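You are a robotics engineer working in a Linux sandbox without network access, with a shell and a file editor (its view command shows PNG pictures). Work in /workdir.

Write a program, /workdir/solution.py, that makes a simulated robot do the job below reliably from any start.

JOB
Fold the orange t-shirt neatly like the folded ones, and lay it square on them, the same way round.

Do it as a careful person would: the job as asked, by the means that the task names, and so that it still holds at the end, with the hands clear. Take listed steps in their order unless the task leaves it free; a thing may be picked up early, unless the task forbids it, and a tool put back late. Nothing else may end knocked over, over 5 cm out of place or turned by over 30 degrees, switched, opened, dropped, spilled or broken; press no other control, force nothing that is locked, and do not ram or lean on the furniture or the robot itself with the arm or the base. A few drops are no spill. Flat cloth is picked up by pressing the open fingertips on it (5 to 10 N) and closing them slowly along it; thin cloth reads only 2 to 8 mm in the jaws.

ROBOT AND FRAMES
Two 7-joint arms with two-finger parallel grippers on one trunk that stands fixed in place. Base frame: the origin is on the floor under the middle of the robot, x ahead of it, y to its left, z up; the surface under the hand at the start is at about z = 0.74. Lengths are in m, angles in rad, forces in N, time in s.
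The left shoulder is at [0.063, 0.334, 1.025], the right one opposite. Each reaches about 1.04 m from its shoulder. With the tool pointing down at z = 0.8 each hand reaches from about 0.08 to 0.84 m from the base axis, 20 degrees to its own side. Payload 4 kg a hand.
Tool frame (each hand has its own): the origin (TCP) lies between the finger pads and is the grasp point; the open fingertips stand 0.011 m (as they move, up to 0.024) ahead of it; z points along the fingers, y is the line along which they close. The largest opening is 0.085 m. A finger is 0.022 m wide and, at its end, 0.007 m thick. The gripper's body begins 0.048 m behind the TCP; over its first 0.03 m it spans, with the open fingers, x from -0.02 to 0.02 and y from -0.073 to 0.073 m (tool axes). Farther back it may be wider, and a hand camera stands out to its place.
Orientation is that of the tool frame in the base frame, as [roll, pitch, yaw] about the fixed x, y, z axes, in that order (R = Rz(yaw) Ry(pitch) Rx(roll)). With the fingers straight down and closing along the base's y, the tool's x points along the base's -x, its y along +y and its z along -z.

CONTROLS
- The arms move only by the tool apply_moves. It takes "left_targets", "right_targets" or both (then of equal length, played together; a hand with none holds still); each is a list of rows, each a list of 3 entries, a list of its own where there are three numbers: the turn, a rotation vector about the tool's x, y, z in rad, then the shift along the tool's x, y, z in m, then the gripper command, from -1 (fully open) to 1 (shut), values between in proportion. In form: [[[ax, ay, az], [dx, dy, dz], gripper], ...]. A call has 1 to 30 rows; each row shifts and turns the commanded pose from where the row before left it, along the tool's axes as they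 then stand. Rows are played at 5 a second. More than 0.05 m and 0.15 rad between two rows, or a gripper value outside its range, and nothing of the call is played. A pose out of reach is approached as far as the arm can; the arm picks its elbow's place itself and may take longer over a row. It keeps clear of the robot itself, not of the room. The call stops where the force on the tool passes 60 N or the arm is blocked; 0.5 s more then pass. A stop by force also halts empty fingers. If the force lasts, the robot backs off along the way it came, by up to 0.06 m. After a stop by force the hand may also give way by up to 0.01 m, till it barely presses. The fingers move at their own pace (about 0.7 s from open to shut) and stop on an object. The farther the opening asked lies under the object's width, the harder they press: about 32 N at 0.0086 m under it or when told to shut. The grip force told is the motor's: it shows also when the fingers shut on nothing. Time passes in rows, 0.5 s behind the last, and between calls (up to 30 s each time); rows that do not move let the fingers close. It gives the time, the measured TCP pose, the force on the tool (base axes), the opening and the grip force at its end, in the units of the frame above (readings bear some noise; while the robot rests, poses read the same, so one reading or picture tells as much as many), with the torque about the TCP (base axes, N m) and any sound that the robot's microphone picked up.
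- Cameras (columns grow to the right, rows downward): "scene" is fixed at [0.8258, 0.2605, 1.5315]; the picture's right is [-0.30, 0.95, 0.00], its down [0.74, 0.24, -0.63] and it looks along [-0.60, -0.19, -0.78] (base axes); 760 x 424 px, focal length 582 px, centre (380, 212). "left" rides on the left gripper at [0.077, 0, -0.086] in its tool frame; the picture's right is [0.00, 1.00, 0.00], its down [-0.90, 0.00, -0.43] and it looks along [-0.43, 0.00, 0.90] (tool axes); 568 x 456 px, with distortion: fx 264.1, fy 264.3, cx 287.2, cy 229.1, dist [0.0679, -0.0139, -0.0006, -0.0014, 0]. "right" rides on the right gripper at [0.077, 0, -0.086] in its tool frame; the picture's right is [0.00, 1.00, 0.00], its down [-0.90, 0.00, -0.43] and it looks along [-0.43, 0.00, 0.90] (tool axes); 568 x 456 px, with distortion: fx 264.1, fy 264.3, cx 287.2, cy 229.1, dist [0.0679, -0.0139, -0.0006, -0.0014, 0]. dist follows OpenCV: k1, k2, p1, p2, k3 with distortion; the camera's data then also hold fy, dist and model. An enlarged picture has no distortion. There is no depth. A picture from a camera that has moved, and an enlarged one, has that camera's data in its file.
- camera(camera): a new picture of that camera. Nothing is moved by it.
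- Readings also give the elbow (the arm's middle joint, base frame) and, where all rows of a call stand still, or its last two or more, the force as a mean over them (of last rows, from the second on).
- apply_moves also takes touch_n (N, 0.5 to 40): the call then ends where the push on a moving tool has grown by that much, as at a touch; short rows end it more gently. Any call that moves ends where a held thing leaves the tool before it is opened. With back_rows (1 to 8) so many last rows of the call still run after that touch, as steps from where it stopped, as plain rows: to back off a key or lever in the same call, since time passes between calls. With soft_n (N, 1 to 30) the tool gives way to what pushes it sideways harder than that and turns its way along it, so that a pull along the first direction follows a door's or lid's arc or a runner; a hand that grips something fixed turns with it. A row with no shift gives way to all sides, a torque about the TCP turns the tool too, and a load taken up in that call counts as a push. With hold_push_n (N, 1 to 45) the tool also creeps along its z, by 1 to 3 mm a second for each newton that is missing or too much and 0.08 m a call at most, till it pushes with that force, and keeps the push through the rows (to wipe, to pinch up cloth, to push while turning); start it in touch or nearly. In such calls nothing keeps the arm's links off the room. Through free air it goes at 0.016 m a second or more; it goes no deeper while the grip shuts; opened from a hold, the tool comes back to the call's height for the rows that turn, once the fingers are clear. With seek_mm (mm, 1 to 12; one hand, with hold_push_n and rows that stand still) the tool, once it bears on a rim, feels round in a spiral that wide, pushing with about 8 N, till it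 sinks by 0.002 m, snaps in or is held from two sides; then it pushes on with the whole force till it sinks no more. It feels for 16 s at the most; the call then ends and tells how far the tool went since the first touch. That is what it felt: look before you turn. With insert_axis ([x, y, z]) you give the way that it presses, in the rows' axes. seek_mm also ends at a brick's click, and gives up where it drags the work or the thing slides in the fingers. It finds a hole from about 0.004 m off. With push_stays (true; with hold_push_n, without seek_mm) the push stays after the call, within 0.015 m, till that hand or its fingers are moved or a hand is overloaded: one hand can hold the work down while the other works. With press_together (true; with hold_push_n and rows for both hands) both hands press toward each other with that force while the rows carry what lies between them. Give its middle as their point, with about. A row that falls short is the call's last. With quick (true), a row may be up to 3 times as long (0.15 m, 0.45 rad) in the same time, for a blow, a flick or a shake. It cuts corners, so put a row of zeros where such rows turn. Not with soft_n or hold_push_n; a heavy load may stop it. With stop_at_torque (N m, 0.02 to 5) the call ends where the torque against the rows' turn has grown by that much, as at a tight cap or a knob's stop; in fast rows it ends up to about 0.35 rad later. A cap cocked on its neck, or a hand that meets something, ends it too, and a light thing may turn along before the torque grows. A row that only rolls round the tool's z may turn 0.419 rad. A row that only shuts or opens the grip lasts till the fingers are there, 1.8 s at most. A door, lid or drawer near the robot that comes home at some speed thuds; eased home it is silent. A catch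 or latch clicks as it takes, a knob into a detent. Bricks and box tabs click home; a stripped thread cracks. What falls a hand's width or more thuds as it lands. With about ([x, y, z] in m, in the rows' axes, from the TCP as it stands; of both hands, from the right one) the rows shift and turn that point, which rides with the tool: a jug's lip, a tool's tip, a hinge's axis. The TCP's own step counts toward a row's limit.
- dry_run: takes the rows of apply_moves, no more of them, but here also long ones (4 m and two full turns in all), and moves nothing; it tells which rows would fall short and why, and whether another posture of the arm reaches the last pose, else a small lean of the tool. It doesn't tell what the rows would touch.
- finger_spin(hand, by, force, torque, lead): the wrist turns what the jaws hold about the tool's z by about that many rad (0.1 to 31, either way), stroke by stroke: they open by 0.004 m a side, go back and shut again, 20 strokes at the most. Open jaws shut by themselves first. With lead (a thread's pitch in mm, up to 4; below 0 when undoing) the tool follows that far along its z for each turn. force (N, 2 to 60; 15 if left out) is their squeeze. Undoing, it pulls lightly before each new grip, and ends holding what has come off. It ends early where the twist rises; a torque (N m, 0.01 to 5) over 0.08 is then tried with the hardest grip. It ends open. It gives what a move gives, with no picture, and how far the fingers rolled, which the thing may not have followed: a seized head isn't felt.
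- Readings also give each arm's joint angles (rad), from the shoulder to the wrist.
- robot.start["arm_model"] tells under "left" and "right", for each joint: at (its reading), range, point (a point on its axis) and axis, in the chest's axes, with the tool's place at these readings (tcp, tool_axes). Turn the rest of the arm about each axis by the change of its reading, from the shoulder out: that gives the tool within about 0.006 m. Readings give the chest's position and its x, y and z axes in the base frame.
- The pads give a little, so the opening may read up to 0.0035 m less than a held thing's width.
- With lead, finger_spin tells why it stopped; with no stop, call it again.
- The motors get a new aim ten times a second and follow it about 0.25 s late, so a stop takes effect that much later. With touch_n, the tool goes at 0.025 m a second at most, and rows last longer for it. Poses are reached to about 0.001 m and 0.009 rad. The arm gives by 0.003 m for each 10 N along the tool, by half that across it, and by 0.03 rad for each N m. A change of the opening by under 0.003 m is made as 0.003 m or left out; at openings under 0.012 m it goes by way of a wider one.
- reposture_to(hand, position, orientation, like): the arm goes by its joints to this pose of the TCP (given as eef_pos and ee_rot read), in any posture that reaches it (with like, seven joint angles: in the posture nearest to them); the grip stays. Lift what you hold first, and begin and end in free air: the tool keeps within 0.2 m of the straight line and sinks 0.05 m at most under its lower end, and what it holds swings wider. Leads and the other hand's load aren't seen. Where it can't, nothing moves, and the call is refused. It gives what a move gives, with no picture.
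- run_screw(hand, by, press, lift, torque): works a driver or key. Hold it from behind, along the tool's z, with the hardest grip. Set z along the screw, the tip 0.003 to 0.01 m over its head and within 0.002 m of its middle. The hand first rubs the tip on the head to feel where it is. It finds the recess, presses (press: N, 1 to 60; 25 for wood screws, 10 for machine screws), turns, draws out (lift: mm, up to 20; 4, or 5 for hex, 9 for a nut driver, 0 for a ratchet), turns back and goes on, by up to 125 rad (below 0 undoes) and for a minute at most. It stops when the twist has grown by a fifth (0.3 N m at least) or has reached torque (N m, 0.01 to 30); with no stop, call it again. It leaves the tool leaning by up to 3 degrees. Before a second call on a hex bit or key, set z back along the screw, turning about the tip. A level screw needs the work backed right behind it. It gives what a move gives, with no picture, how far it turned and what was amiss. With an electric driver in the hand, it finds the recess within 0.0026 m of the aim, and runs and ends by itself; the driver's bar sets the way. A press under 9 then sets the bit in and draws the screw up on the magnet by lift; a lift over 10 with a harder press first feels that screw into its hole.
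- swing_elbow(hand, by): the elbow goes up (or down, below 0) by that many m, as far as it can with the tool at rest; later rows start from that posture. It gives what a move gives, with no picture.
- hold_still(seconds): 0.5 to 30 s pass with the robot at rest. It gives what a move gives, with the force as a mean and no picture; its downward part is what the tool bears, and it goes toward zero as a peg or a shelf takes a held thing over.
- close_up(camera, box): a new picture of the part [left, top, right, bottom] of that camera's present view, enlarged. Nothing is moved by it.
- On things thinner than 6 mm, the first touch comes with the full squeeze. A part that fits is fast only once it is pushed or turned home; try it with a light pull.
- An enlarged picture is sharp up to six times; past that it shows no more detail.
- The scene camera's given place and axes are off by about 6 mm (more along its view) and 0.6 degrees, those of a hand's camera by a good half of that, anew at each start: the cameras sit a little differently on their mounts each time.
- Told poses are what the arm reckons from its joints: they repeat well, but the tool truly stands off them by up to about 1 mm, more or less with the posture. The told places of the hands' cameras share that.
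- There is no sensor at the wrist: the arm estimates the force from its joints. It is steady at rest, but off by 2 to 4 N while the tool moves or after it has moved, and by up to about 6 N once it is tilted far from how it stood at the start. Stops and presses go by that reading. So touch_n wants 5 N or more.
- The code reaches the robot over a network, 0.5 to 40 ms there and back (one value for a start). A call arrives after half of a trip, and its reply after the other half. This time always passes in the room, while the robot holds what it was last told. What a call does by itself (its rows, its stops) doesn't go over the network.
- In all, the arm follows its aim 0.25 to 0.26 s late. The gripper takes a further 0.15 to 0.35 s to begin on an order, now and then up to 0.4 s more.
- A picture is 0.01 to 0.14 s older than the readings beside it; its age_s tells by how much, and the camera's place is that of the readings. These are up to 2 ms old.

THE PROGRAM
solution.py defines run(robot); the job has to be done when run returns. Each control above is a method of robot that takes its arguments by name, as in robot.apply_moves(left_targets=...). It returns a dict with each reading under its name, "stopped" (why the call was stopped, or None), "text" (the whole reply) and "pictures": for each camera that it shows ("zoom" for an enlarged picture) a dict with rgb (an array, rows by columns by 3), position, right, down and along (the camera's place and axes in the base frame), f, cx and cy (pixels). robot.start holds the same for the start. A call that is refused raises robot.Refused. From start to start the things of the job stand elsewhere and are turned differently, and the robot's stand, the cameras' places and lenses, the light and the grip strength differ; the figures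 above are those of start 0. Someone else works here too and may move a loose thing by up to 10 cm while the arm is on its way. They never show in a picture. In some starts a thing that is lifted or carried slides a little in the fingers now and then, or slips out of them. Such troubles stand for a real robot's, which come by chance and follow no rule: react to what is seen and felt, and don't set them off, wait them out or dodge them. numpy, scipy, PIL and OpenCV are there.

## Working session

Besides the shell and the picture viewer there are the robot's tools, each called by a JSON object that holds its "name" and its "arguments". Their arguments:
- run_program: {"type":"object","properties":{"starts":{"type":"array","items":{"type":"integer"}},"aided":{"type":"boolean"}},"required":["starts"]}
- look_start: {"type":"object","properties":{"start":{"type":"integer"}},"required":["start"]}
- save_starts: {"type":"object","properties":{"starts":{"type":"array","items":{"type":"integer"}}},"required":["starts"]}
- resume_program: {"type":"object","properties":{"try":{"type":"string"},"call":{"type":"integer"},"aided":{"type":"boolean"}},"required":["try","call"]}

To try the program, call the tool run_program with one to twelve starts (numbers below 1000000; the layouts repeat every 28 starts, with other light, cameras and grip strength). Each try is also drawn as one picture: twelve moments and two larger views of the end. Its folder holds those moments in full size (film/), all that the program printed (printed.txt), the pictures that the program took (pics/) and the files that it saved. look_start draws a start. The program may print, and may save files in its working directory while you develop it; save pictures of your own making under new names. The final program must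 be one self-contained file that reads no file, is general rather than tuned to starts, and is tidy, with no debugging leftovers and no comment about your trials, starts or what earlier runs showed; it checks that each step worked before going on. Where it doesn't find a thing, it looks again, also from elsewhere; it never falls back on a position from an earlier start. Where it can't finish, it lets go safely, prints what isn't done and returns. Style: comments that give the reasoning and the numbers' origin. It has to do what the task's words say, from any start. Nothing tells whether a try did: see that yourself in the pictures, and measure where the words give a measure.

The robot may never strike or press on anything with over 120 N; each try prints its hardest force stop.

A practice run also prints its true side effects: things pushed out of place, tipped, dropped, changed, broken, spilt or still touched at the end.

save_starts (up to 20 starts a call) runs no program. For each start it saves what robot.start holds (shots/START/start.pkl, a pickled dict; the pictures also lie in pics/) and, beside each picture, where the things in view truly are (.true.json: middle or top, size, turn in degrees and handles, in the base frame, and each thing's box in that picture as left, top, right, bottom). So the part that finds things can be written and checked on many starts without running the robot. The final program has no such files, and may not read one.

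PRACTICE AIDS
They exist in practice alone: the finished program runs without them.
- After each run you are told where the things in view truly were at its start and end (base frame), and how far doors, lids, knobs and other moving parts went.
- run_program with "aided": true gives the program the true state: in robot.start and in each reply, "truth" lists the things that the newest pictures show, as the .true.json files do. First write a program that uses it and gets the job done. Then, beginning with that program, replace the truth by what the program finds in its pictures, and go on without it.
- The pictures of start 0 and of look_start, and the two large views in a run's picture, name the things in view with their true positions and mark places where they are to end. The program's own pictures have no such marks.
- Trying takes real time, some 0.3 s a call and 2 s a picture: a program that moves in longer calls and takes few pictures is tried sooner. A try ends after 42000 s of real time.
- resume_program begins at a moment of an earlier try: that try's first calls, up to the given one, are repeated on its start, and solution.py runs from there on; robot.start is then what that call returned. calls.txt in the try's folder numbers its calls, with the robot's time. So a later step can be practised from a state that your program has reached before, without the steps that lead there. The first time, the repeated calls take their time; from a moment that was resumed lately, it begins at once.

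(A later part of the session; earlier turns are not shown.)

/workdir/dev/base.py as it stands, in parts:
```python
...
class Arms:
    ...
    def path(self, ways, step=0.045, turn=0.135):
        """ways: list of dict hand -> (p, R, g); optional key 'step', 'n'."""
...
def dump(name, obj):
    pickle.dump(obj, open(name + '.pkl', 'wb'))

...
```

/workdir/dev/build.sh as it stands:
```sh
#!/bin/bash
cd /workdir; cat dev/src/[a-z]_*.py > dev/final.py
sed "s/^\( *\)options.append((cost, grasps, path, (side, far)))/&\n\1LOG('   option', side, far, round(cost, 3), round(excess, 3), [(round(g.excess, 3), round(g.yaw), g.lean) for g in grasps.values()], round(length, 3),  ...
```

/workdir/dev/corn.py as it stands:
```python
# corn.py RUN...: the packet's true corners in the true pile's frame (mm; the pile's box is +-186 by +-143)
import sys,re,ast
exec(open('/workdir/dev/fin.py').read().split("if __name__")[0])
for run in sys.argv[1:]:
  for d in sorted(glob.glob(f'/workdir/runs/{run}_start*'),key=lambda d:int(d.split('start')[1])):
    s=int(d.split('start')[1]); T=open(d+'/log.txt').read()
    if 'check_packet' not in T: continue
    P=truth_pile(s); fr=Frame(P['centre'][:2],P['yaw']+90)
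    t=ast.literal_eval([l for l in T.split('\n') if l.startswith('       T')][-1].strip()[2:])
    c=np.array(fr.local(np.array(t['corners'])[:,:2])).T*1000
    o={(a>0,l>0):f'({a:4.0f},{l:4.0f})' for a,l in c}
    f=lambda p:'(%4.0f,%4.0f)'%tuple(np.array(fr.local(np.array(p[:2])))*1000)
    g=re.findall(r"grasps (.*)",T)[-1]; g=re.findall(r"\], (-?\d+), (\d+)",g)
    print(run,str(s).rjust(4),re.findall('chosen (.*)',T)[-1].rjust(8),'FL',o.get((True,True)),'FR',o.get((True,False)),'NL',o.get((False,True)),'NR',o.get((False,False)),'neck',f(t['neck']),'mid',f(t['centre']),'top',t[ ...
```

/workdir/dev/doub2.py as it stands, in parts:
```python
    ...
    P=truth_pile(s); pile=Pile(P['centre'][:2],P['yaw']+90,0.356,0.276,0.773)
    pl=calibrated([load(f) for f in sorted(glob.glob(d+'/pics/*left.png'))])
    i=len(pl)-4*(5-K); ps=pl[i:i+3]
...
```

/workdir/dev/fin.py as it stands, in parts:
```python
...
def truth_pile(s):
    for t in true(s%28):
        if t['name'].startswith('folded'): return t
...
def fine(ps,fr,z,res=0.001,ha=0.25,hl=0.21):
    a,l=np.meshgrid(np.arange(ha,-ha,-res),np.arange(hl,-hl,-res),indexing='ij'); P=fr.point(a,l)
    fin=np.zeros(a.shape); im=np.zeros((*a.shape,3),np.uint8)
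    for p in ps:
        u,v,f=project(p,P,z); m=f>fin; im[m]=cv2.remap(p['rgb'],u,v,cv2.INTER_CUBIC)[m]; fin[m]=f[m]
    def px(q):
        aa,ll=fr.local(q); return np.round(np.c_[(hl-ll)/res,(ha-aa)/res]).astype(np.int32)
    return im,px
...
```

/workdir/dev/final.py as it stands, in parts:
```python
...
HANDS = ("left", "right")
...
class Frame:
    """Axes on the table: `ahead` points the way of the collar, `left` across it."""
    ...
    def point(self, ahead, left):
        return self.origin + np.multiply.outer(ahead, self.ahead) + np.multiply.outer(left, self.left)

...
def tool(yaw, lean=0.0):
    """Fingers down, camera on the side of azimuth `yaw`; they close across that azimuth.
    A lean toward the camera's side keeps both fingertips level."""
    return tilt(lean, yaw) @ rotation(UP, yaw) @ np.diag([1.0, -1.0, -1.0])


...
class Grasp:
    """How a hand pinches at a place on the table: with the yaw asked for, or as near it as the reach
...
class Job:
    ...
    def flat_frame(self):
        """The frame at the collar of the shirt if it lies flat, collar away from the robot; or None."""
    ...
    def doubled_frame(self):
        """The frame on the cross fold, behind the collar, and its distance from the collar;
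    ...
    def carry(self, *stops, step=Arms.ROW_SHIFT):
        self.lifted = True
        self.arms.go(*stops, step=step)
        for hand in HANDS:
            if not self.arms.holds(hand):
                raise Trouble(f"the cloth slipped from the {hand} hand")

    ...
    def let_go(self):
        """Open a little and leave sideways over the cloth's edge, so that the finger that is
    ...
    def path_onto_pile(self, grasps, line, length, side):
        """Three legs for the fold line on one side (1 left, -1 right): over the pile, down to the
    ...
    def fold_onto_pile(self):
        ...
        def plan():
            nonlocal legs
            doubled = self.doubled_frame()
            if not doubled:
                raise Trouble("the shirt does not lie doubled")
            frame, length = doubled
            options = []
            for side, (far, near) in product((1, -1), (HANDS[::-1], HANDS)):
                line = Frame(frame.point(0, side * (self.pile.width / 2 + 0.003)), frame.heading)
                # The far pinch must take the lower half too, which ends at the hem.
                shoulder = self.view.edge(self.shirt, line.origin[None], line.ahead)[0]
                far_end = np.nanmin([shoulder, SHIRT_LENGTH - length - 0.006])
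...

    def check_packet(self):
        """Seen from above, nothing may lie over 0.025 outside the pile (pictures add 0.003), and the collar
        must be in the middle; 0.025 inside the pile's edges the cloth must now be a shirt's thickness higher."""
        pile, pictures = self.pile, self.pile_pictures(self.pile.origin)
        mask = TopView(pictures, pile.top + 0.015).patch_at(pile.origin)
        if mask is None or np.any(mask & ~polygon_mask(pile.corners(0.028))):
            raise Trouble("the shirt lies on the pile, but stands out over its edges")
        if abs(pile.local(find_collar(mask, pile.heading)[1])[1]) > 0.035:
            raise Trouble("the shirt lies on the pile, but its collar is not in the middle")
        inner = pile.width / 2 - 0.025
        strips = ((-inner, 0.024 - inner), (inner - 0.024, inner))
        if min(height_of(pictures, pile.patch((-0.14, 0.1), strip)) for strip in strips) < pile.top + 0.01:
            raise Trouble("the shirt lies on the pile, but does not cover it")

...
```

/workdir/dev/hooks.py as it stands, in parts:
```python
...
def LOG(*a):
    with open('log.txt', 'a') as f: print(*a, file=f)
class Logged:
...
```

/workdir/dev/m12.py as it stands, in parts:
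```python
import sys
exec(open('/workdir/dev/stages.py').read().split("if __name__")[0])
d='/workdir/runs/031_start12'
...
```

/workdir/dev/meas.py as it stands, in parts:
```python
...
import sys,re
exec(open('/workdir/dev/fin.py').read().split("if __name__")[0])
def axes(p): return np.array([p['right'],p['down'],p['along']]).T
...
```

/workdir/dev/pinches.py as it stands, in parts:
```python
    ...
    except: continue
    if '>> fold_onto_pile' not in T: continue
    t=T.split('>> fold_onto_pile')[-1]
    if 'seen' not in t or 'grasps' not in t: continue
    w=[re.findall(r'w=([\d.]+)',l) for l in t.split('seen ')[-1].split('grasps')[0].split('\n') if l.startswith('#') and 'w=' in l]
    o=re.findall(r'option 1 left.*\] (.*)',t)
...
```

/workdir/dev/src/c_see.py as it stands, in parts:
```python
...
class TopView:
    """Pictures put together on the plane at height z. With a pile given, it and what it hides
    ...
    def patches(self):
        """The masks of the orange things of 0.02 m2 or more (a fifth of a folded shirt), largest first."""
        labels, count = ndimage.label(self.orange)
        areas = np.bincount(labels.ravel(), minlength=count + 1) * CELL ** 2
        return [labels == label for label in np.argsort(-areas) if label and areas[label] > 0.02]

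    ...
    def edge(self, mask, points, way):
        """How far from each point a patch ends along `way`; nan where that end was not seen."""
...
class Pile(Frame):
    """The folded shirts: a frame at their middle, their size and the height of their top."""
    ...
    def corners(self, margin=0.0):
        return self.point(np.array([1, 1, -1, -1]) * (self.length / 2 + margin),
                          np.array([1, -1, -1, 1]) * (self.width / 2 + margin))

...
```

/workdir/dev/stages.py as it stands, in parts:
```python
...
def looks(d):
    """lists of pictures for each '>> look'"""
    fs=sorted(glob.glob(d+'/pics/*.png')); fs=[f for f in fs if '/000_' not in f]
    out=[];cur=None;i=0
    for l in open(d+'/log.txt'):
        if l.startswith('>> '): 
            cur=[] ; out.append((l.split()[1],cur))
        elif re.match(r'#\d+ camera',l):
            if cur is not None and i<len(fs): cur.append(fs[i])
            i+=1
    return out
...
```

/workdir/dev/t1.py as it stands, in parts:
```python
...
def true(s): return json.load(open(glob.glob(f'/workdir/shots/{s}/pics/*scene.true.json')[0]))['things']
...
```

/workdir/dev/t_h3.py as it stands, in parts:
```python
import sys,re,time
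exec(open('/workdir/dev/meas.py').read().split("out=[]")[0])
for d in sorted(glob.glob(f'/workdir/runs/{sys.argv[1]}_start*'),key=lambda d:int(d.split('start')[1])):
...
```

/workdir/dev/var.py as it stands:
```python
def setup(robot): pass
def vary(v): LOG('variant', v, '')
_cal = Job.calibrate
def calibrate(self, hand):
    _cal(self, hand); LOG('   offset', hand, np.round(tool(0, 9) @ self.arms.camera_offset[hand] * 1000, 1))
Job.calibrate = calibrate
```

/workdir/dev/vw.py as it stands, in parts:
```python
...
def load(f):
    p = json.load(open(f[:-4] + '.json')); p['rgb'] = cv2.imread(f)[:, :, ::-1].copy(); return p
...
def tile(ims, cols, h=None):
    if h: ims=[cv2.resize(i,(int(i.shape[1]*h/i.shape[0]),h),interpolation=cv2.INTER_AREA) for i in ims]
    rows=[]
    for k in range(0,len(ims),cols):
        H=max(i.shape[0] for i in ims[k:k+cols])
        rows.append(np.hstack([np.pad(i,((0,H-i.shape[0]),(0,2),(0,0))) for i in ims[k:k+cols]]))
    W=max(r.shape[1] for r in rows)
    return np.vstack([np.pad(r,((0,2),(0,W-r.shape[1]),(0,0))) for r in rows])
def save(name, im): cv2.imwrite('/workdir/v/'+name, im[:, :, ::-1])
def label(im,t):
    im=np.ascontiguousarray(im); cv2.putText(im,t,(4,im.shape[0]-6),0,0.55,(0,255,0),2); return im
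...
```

View /workdir/v/p.jpg

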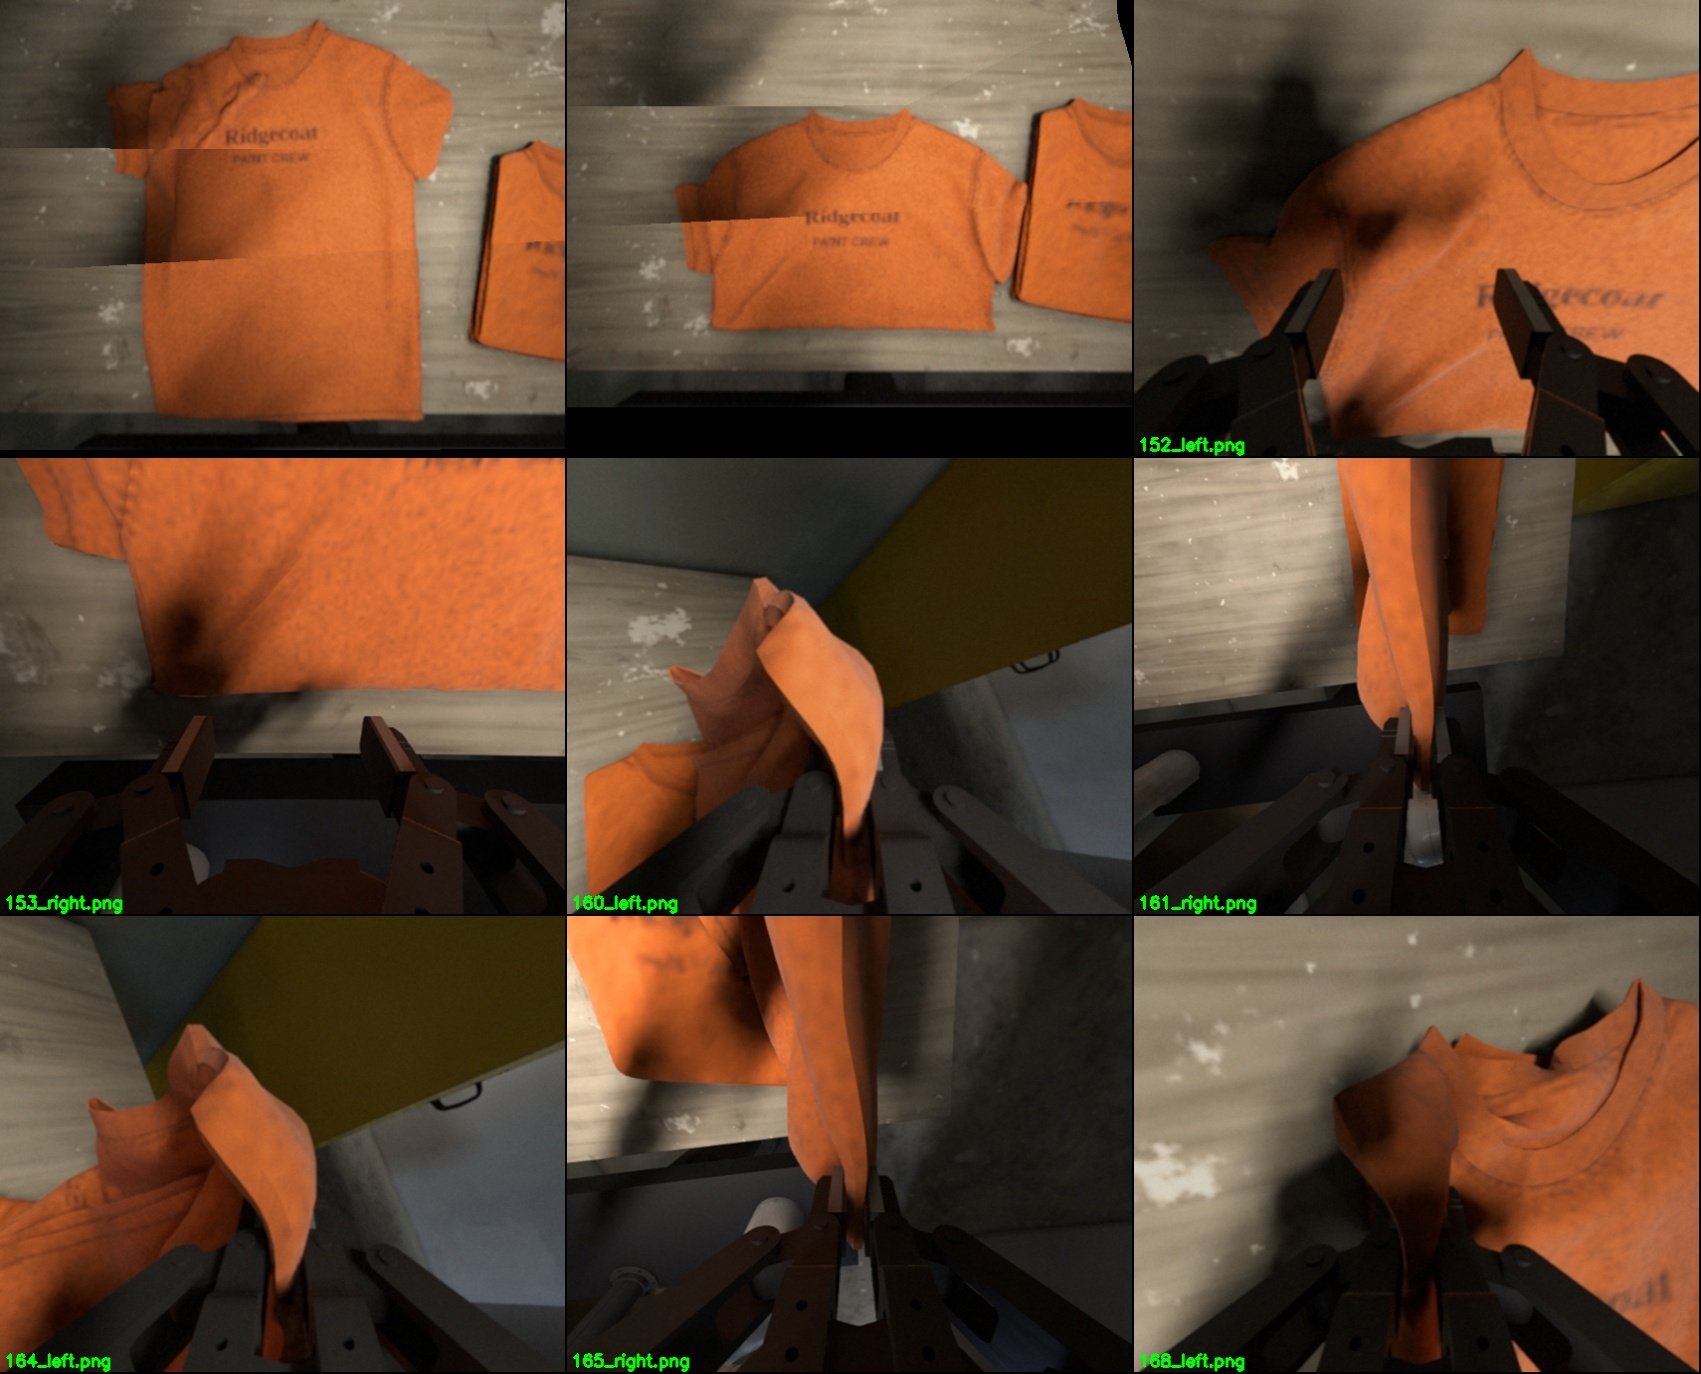

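```bash
cd /workdir; cat > dev/t_u.py <<'EOF'
import sys,re,pickle
exec(open('/workdir/dev/stages.py').read().split("if __name__")[0])
exec(open('/workdir/dev/meas.py').read().split("out=[]")[0])
rows=[]
for d in sorted(glob.glob('/workdir/runs/03[1-689]_start*')):
    run=d[14:17]; s=int(d.split('start')[1])
    P=truth_pile(s); pile=Pile(P['centre'][:2],P['yaw']+90,0.356,0.276,0.773)
    try:
        if os.path.exists(d+'/log.txt'):
            L=looks(d); names=[n for n,_ in L]
            if names.count('double')!=1 or 'fold_onto_pile' not in names: continue
            i=names.index('double'); j=names.index('fold_onto_pile')
            a=[f for n,f in L[:i] if n=='look'][-1][-3:]; b=[f for n,f in L[:j] if n=='look'][-1][-3:]
            a,b=[load(f) for f in a],[load(f) for f in b]; near=float(re.findall(r'table ([\d.]+)',open(d+'/log.txt').read())[0])
        else:
            if s==2029: continue
            pl=[load(f) for f in sorted(glob.glob(d+'/pics/*left.png'))]; a,b=pl[-8:-5],pl[-4:-1]
            c=true(s%28)[0]['centre'][0]; near=None
    except Exception as e: print(d,e); continue
    J=Job.__new__(Job); J.pile=pile; J.view=TopView(a,pile=pile); J.shirt=J.view.patches()[0]; J.near=near or 0.22
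    fr=J.flat_frame()
    if not fr: print(d,'no frame'); continue
    tips=[np.nanmax(J.view.edge(J.shirt,fr.point(0,sg*np.arange(0.05,0.10,0.002)),fr.ahead)) for sg in (1,-1)]
    sh=J.view.edge(J.shirt,fr.point(0,np.array([0.141,-0.141])),fr.ahead)
    hem=J.view.edge(J.shirt,fr.point(0,np.array([0.17,0,-0.17])),-fr.ahead); hx=fr.point(-hem[1],0)[0]
    J.view=TopView(b,pile=pile); J.shirt=J.view.patches()[0]; r=J.doubled_frame()
    if not r: print(d,'not doubled'); continue
    rows.append((run,s,r[1],*tips,*sh,*hem,hx-(near or np.nan)))
    print(run,s,' '.join('%5.0f'%(1e3*x) for x in rows[-1][2:]))
pickle.dump(rows,open('/workdir/dev/u.pkl','wb'))
EOF
python dev/t_u.py
```

```text
031 10   365    -1     5   -35   -27   688   688   683     3
031 11   373    -0     4   -33   -31   564   562   562   -13
031 13   347    -5     2   -42   -34   640   634   633    -7
031 14   367    -0     6   -33   -26   693   692   686   -13
031 16   357    -3     8   -38   -26   687   690   682    -9
031 18   368    -1     6   -36   -27   693   693   686    -7
031 20   356    -0     5   -36   -28   693   688   691    -1
031 21   368    -2     3   -37   -30   681   693   688    -9
031 22   363    -1     6   -35   -26   676   691   683   -13
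031 25   353    -2     5   -38   -29   602   610   615   -11
031 26   353    -1     6   -35   -22   650   652   651    -9
035 1008   358    -5     7   -41   -29   690   681   681    -9
035 1012   355    -2     5   -36   -29   689   685   684    -5
035 1015   359    -4     2   -38   -32   644   639   638   -13
035 1018   357    -1     5   -37   -25   696   692   688    -5
035 1021   358    -2     4   -38   -32   636   637   645   -11
035 1024   361    -2     4   -39   -32   698   699   689   -13
035 1028   360    -2    -1   -41   -32   690   692   680    -3
035 1029   357     2     2   -34   -34   675   685   683   -13
035 1030   358    -5     5   -38   -31   679   690   686   -11
035 1031   358    -1     2   -36   -34   694   686   670    -9
035 1033   366    -1     4   -33   -27   624   623   625   -11
035 12   364    -1     4   -36   -29   696   698   684   -11
036 2016   369    -4     3   -36   -32   683   686   684   nan
036 2017   366    -4     3   -38   -35   686   684   679   nan
036 2019   370     2     2   -33   -40   688   685   681   nan
036 2021   356    -1     6   -36   -32   687   672   677   nan
036 2024   359    -0     7   -33   -27   674   676   682   nan
036 2027   356    -1     3   -36   -26   563   554   564   nan
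036 2030   358    -0     1   -37   -33   690   692   684   nan
036 2031   360    -6     5   -55   -27   469   481   497   nan
036 2033   373    -3     3   -37   -31   687   688   683   nan
036 2035   354    -0     2   -36   -36   626   623   641   nan
036 2043   359    -4     6   -36   -29   678   655   671   nan
038 3026   358    -0     5   -34   -29   636   636   630   nan
038 3028   370    -1     8   -36   -26   688   684   686   nan
038 3030   360    -0     1   -33   -34   662   663   673   nan
038 3031   360    -1     5   -37   -28   650   647   646   nan
038 3033   353    -0     3   -33   -33   686   689   685   nan
038 3034   367    -1     7   -35   -25   686   688   686   nan
038 3035   360    -0     2   -35   -29   576   562   565   nan
038 3036   365    -1     3   -41   -31   686   676   672   nan
038 3037   348    -4     6   -43   -26   638   635   635   nan
038 3040   359    -4     3   -39   -31   692   691   677   nan
038 3042   366    -4     7   -44   -28   686   688   683   nan
038 3044   361    -0     4   -36   -32   689   691   685   nan
039 4032   369    -0     1   -37   -34   694   685   681    -9
039 4033   357    -1     6   -37   -29   690   686   683    -7
039 4035   359    -0     4   -38   -29   689   671   672    -9
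039 4037   362    -0     3   -41   -30   676   686   688   -13
039 4040   364    -3     7   -37   -26   659   656   669   -13
039 4046   358    -0     5   -35   -28   690   693   687   -13
039 4047   363    -6     7   -31   -28   471   480   488    -5
039 4049   356    -1     3   -43   -32   693   684   674    -9
039 4053   361    -2     4   -39   -29   688   696   690   -13
039 4055   375   -10    13   -51   -22   665   676   676   -15
039 4058   359    -3     7   -38   -22   661   639   637    -5
```

```bash
cd /workdir; cat > dev/t_thin.py <<'EOF'
import sys,re
exec(open('/workdir/dev/fin.py').read().split("if __name__")[0])
out=[]
for n,t in [('020_start10','43 43'),('020_start12','44 44'),('023_start26','53 50'),('026_start15','45 48'),('026_start19','43 43'),('031_start13','76 56'),('025_start0','re near'),('026_start11','re'),('035_start1029','re far'),('035_start1033','re both'),('039_start4055','re far')]:
    d='/workdir/runs/'+n; s=int(n.split('start')[1]); P=truth_pile(s); pile=Pile(P['centre'][:2],P['yaw']+90,0.372,0.286,0.779)
    r=[load(f) for f in sorted(glob.glob(d+'/pics/*right.png'))[-2:]]
    im,px=fine(r,pile,0.798); im=np.clip(im*(200/np.percentile(im[...,0],80)),0,255).astype(np.uint8)
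    cv2.polylines(im,[px(pile.corners())],True,(0,255,255),1); out.append(label(im,n+' '+t))
save('p.jpg',tile(out,4))
EOF
python dev/t_thin.py
```

```text
(no output)
```

View /workdir/v/p.jpg

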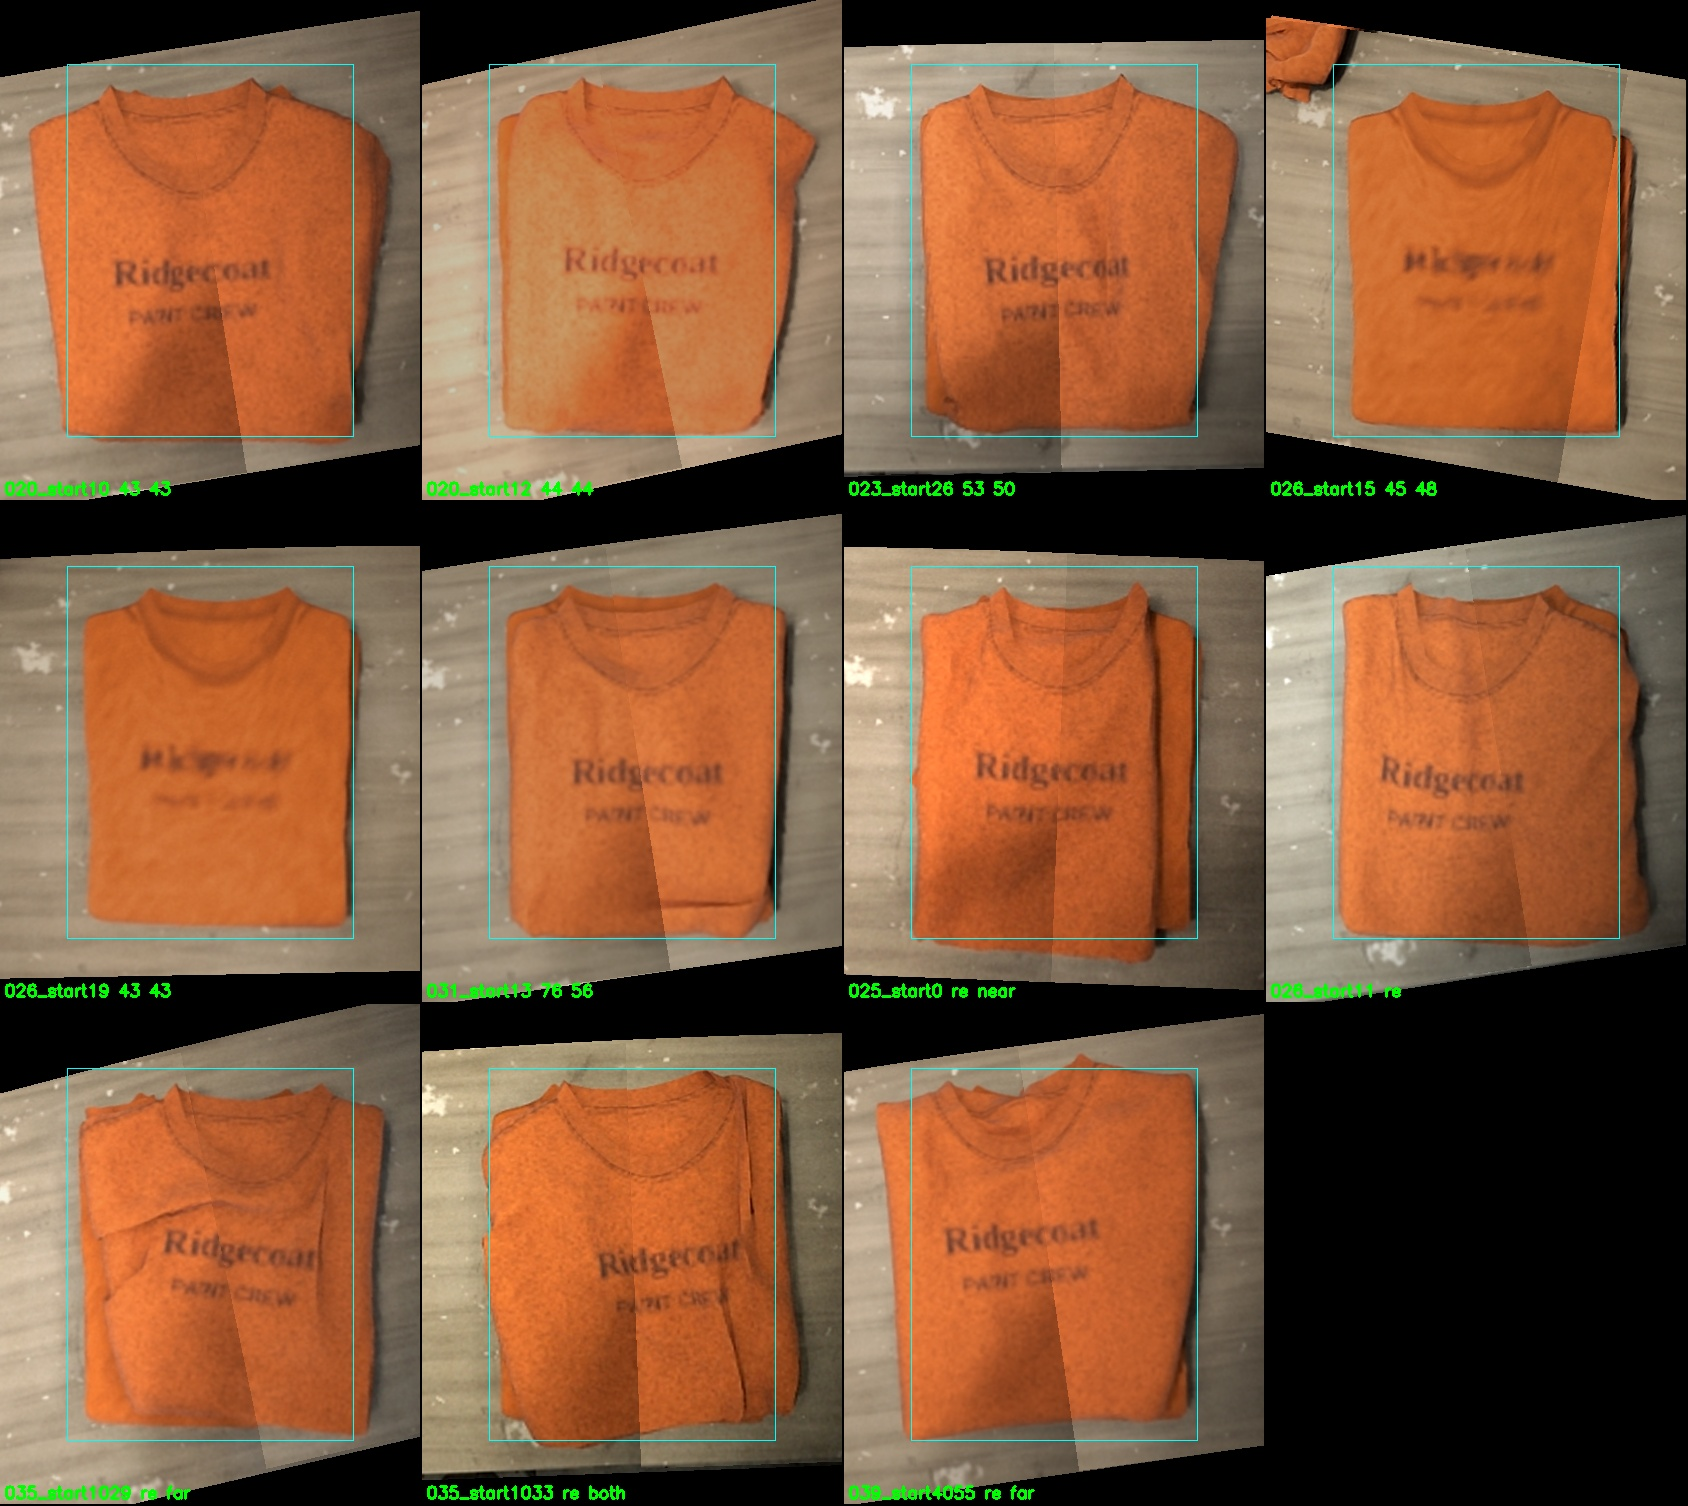

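```bash
cd /workdir; cat > dev/t_thin2.py <<'EOF'
import sys,re
exec(open('/workdir/dev/fin.py').read().split("if __name__")[0])
out=[]
for d in sorted(glob.glob('/workdir/runs/02[34]_start*')):
    T=open(d+'/log.txt').read()
    if 'check_packet' not in T: continue
    t=T.split('>> fold_onto_pile')[-1]
    w=[re.findall(r'w=([\d.]+)',l) for l in t.split('seen ')[-1].split('grasps')[0].split('\n') if l.startswith('#') and 'w=' in l]
    s=int(d.split('start')[1]); P=truth_pile(s); pile=Pile(P['centre'][:2],P['yaw']+90,0.372,0.286,0.779)
    r=[load(f) for f in sorted(glob.glob(d+'/pics/*right.png'))[-2:]]
    im,px=fine(r,pile,0.798,0.0014); im=np.clip(im*(200/np.percentile(im[...,0],80)),0,255).astype(np.uint8)
    cv2.polylines(im,[px(pile.corners())],True,(0,255,255),1); out.append(label(im,d[14:].replace('start','')+' '+' '.join(x[4:] for x in w[-1])))
save('p.jpg',tile(out[:15],5))
EOF
python dev/t_thin2.py; ls dev/old; cat dev/var_dbg.py | head -30
```

```text
src_025
src_026
src_030
src_035
src_036
src_038
src_039
src_strip
def setup(robot): pass
def vary(v): pass
_p = Job.path_onto_pile
def pp(self, grasps, line, length, side):
    path = _p(self, grasps, line, length, side)
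    far, near = grasps
    if (side, far) == (1, 'right'):
        for i, leg in enumerate(path):
            for st in leg:
                o = arm_points(far, *st[far]); sh, el, wr = arm_joints(near, *st[near]); T = st[near][1]
                pts = arm_points(near, *st[near]); D = cdist(o, pts); a, b = np.unravel_index(D.argmin(), D.shape)
                s = strain(near, *st[near], o)
                if s > 0.008: print(i, np.round(st[near][0], 3), 'strain', round(s, 3), 'span', round(np.linalg.norm(wr - sh), 3), 'gap', round(D.min(), 3), a % 5, b % 5, 'post', round(np.linalg.norm(pts[:, :2] - POST, axis=1).min(), 3), 'roll', round(np.degrees(np.arccos(-T[2, 2]))))
    return path
Job.path_onto_pile = ppTraceback (most recent call last):
  File "/workdir/dev/t_thin2.py", line 13, in <module>
    save('p.jpg',tile(out[:15],5))
                 ~~~~^^^^^^^^^^^^
  File "/workdir/dev/vw.py", line 19, in tile
    W=max(r.shape[1] for r in rows)
ValueError: max() iterable argument is empty
```

View /workdir/v/p.jpg

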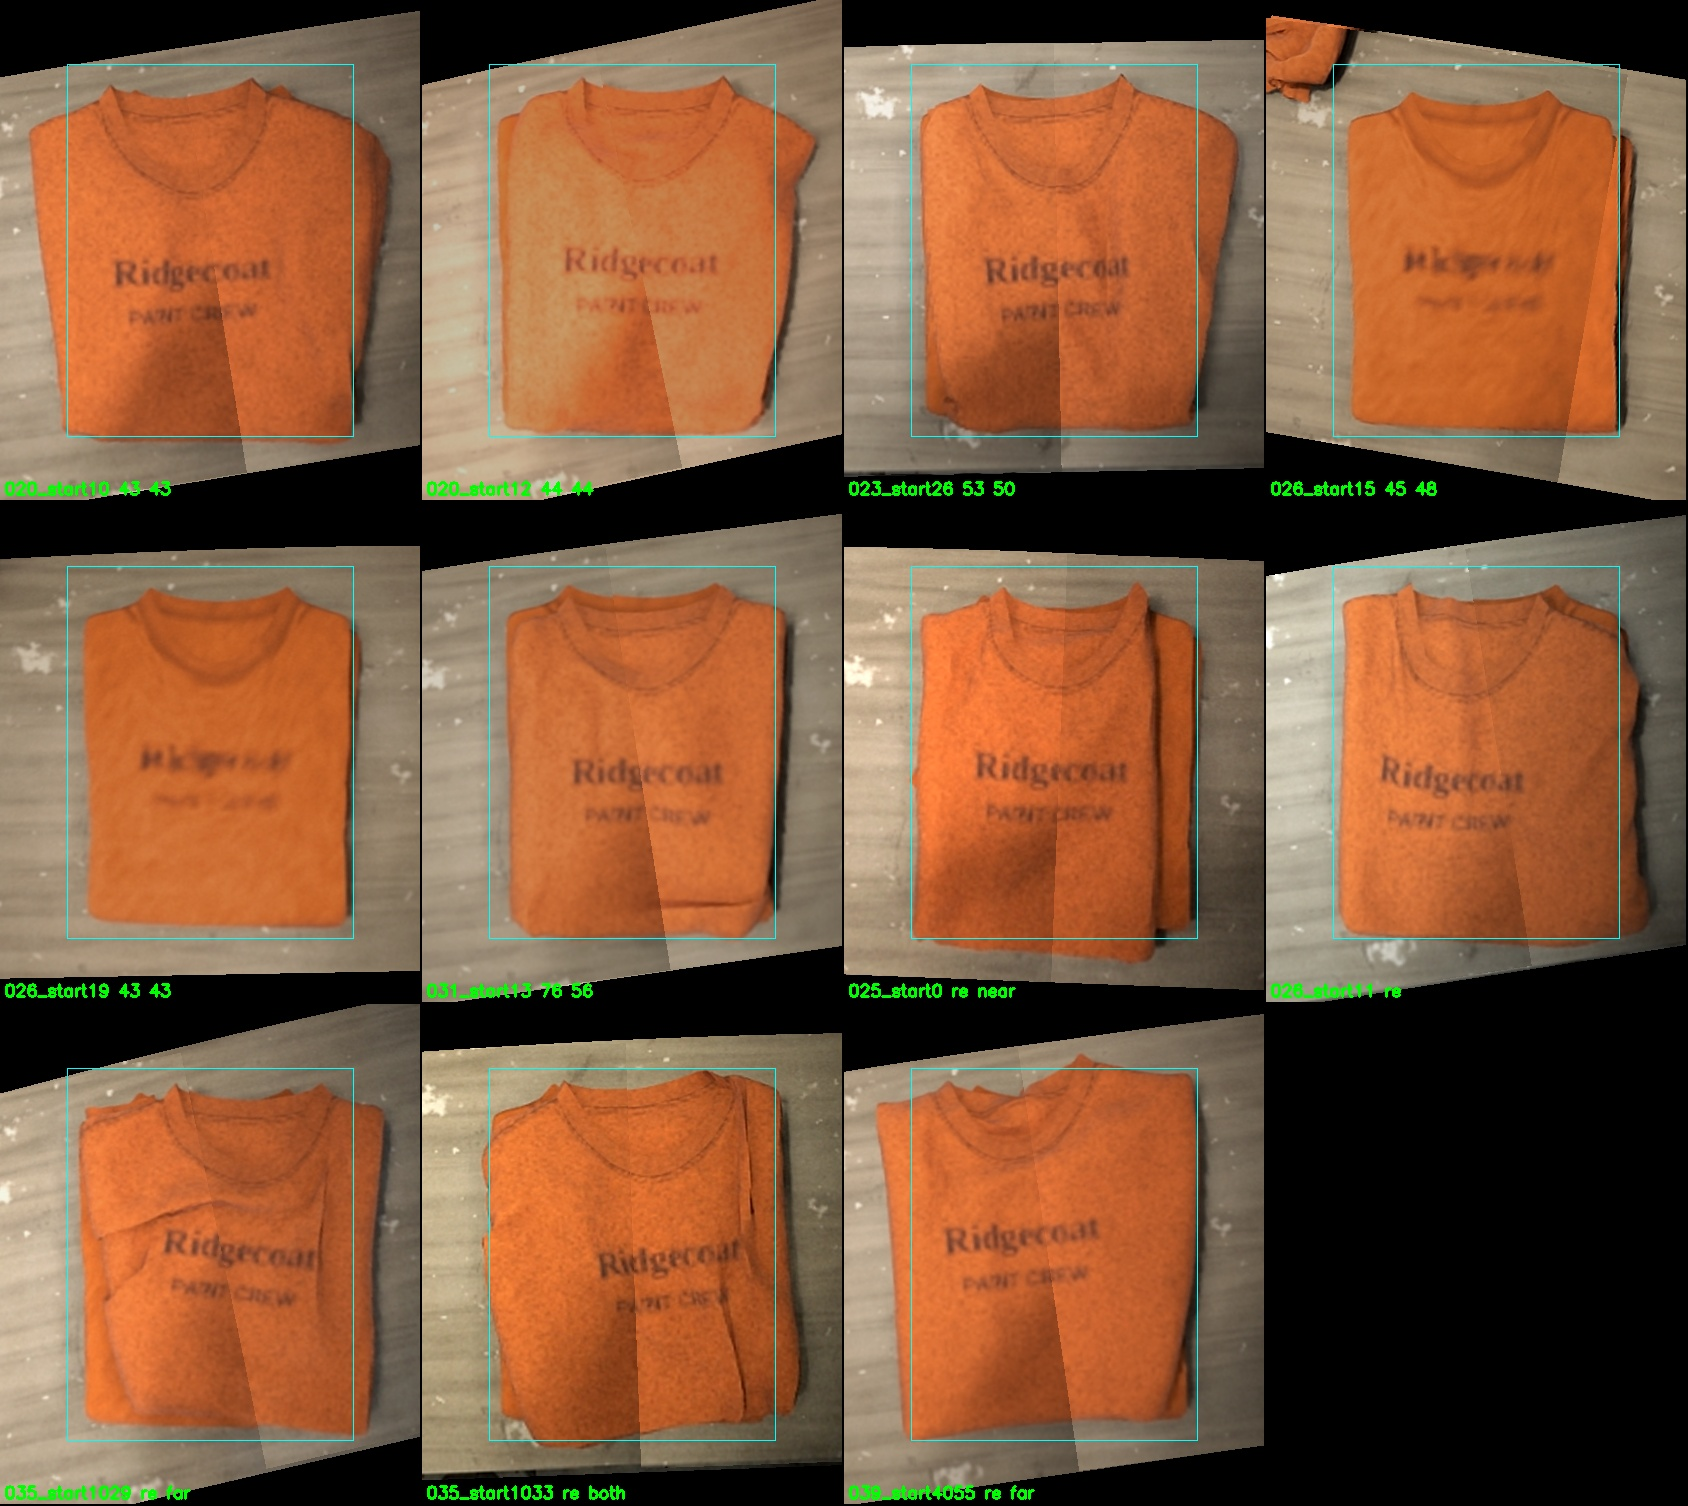

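```bash
cd /workdir; sed -n 122,129p runs/039_start4055/calls.txt; cat > dev/var_res.py <<'EOF'
def setup(robot): pass
def vary(v): pass
MODE = 'accept'
def run(robot):
    global STEP
    STEP = 'fold_onto_pile'
    job = Job(Logged(robot)); A = job.arms
    job.pile = Pile((0.498, -0.354), -7.9, 0.355, 0.276, 0.772); job.near, job.far = 0.222, 1.038
    LOG('   pile True', job.pile.origin, -7.9, [0.355, 0.276, 0.772])
    A.camera_offset['right'] = tool(0, 9).T @ [-0.0048, -0.0016, 0]
    for h in HANDS: A.aim[h] = (*A.aim[h][:2], 0.0)
    line = Frame((0.293, 0.194), 0); g = {'left': Grasp('left', (0.564, 0.194), 0), 'right': Grasp('right', (0.315, 0.194), 0)}
    job.grasps, job.lead = g, job.pile.left
    LOG('   chosen 1 left'); LOG('   grasps', "], 0, 0")
    try:
        EXTRA(job)
        legs = job.path_onto_pile(g, line, 0.373, 1)
        job.carry(*legs[0])
        for leg in legs[1:]: job.carry(*leg, step=0.03)
        job.let_go(); job.check_packet(); print('fine')
    except Trouble as e: print('Not done', e)
def EXTRA(job): pass
EOF
bash dev/build.sh dev/var_res.py
```

```text
122 219.6 s apply_moves
123 221.4 s apply_moves
124 221.5 s camera
125 221.6 s camera
126 228.0 s apply_moves
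127 230.6 s apply_moves
128 235.2 s apply_moves
129 240.4 s apply_moves
```

{"name": "resume_program", "arguments": {"try": "runs/039_start4055", "call": 126, "aided": true}}

```text
start 4055: the program ran to its end; ended at 252 s after 19 calls; force stops 0; side effects: none; picture: runs/040_start4055/film.png
truly, at the start (base frame, m): orange t-shirt middle [0.508, 0.094, 0.764], its own corners (two of the hem, then the upper outer ends) [[0.355, 0.187, 0.742], [0.294, 0.095, 0.755], [0.562, -0.096, 0.741], [0.438, 0.181, 0.775]], the middle of its top edge [0.663, 0.093, 0.742], 27% lying open; folded orange t-shirt middle [0.5, -0.356, 0.769], turned -98.0 degrees; folded orange t-shirt middle [0.504, -0.368, 0.749], turned -100.0 degrees
truly, at the end (base frame, m): orange t-shirt middle [0.478, -0.353, 0.791], its own corners (two of the hem, then the upper outer ends) [[0.605, -0.316, 0.784], [0.576, -0.403, 0.786], [0.551, -0.364, 0.78], [0.535, -0.409, 0.798]], the middle of its top edge [0.67, -0.369, 0.781], 31% lying open; folded orange t-shirt middle [0.5, -0.356, 0.769], turned -98.0 degrees
fine
```

```bash
cd /workdir; python dev/corn.py 040; grep "^#" runs/040_start4055/log.txt | grep -v camera | cut -c1-170 | head -5; python dev/fin.py 040
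```

```text
040 4055   1 left FL ( 149, 156) FR ( 157,-145) NL (-189, 135) NR (-186,-113) neck ( 170,  11) mid ( -22,  -0) top 0.82 [('0', '0')] mine (  -2,   2)
#1 [ 2090s] t=233.2 apply23 l [0.582, -0.341, 1.238] w=0.0051 F=[-0.3, 1.8, -0.4] r [0.334, -0.34, 1.248] w=0.007 F=[1.5, 1.9, -1.2] 
#5 [ 2176s] t=236.1 apply11 l [0.56, -0.503, 1.04] w=0.0051 F=[-1.3, 1.6, -1.8] r [0.31, -0.503, 1.052] w=0.007 F=[2.5, 0.3, 0.1] 
#9 [ 2300s] t=239.9 apply16 l [0.606, -0.249, 0.821] w=0.0051 F=[-2.5, 1.1, 1.1] r [0.347, -0.221, 0.818] w=0.0077 F=[2.7, -1.5, 2.6] 
#13 [ 2369s] t=242.2 apply6 l [0.612, -0.217, 0.856] w=0.0352 F=[1.0, 1.5, -1.3] r [0.349, -0.19, 0.853] w=0.0355 F=[-1.7, -0.2, -1.3] 
#14 [ 2378s] t=244.7 apply6 l [0.609, -0.205, 0.94] w=0.0352 F=[0.5, 0.3, -0.1] r [0.348, -0.411, 0.931] w=0.0355 F=[-1.3, 1.1, 0.8] 
```

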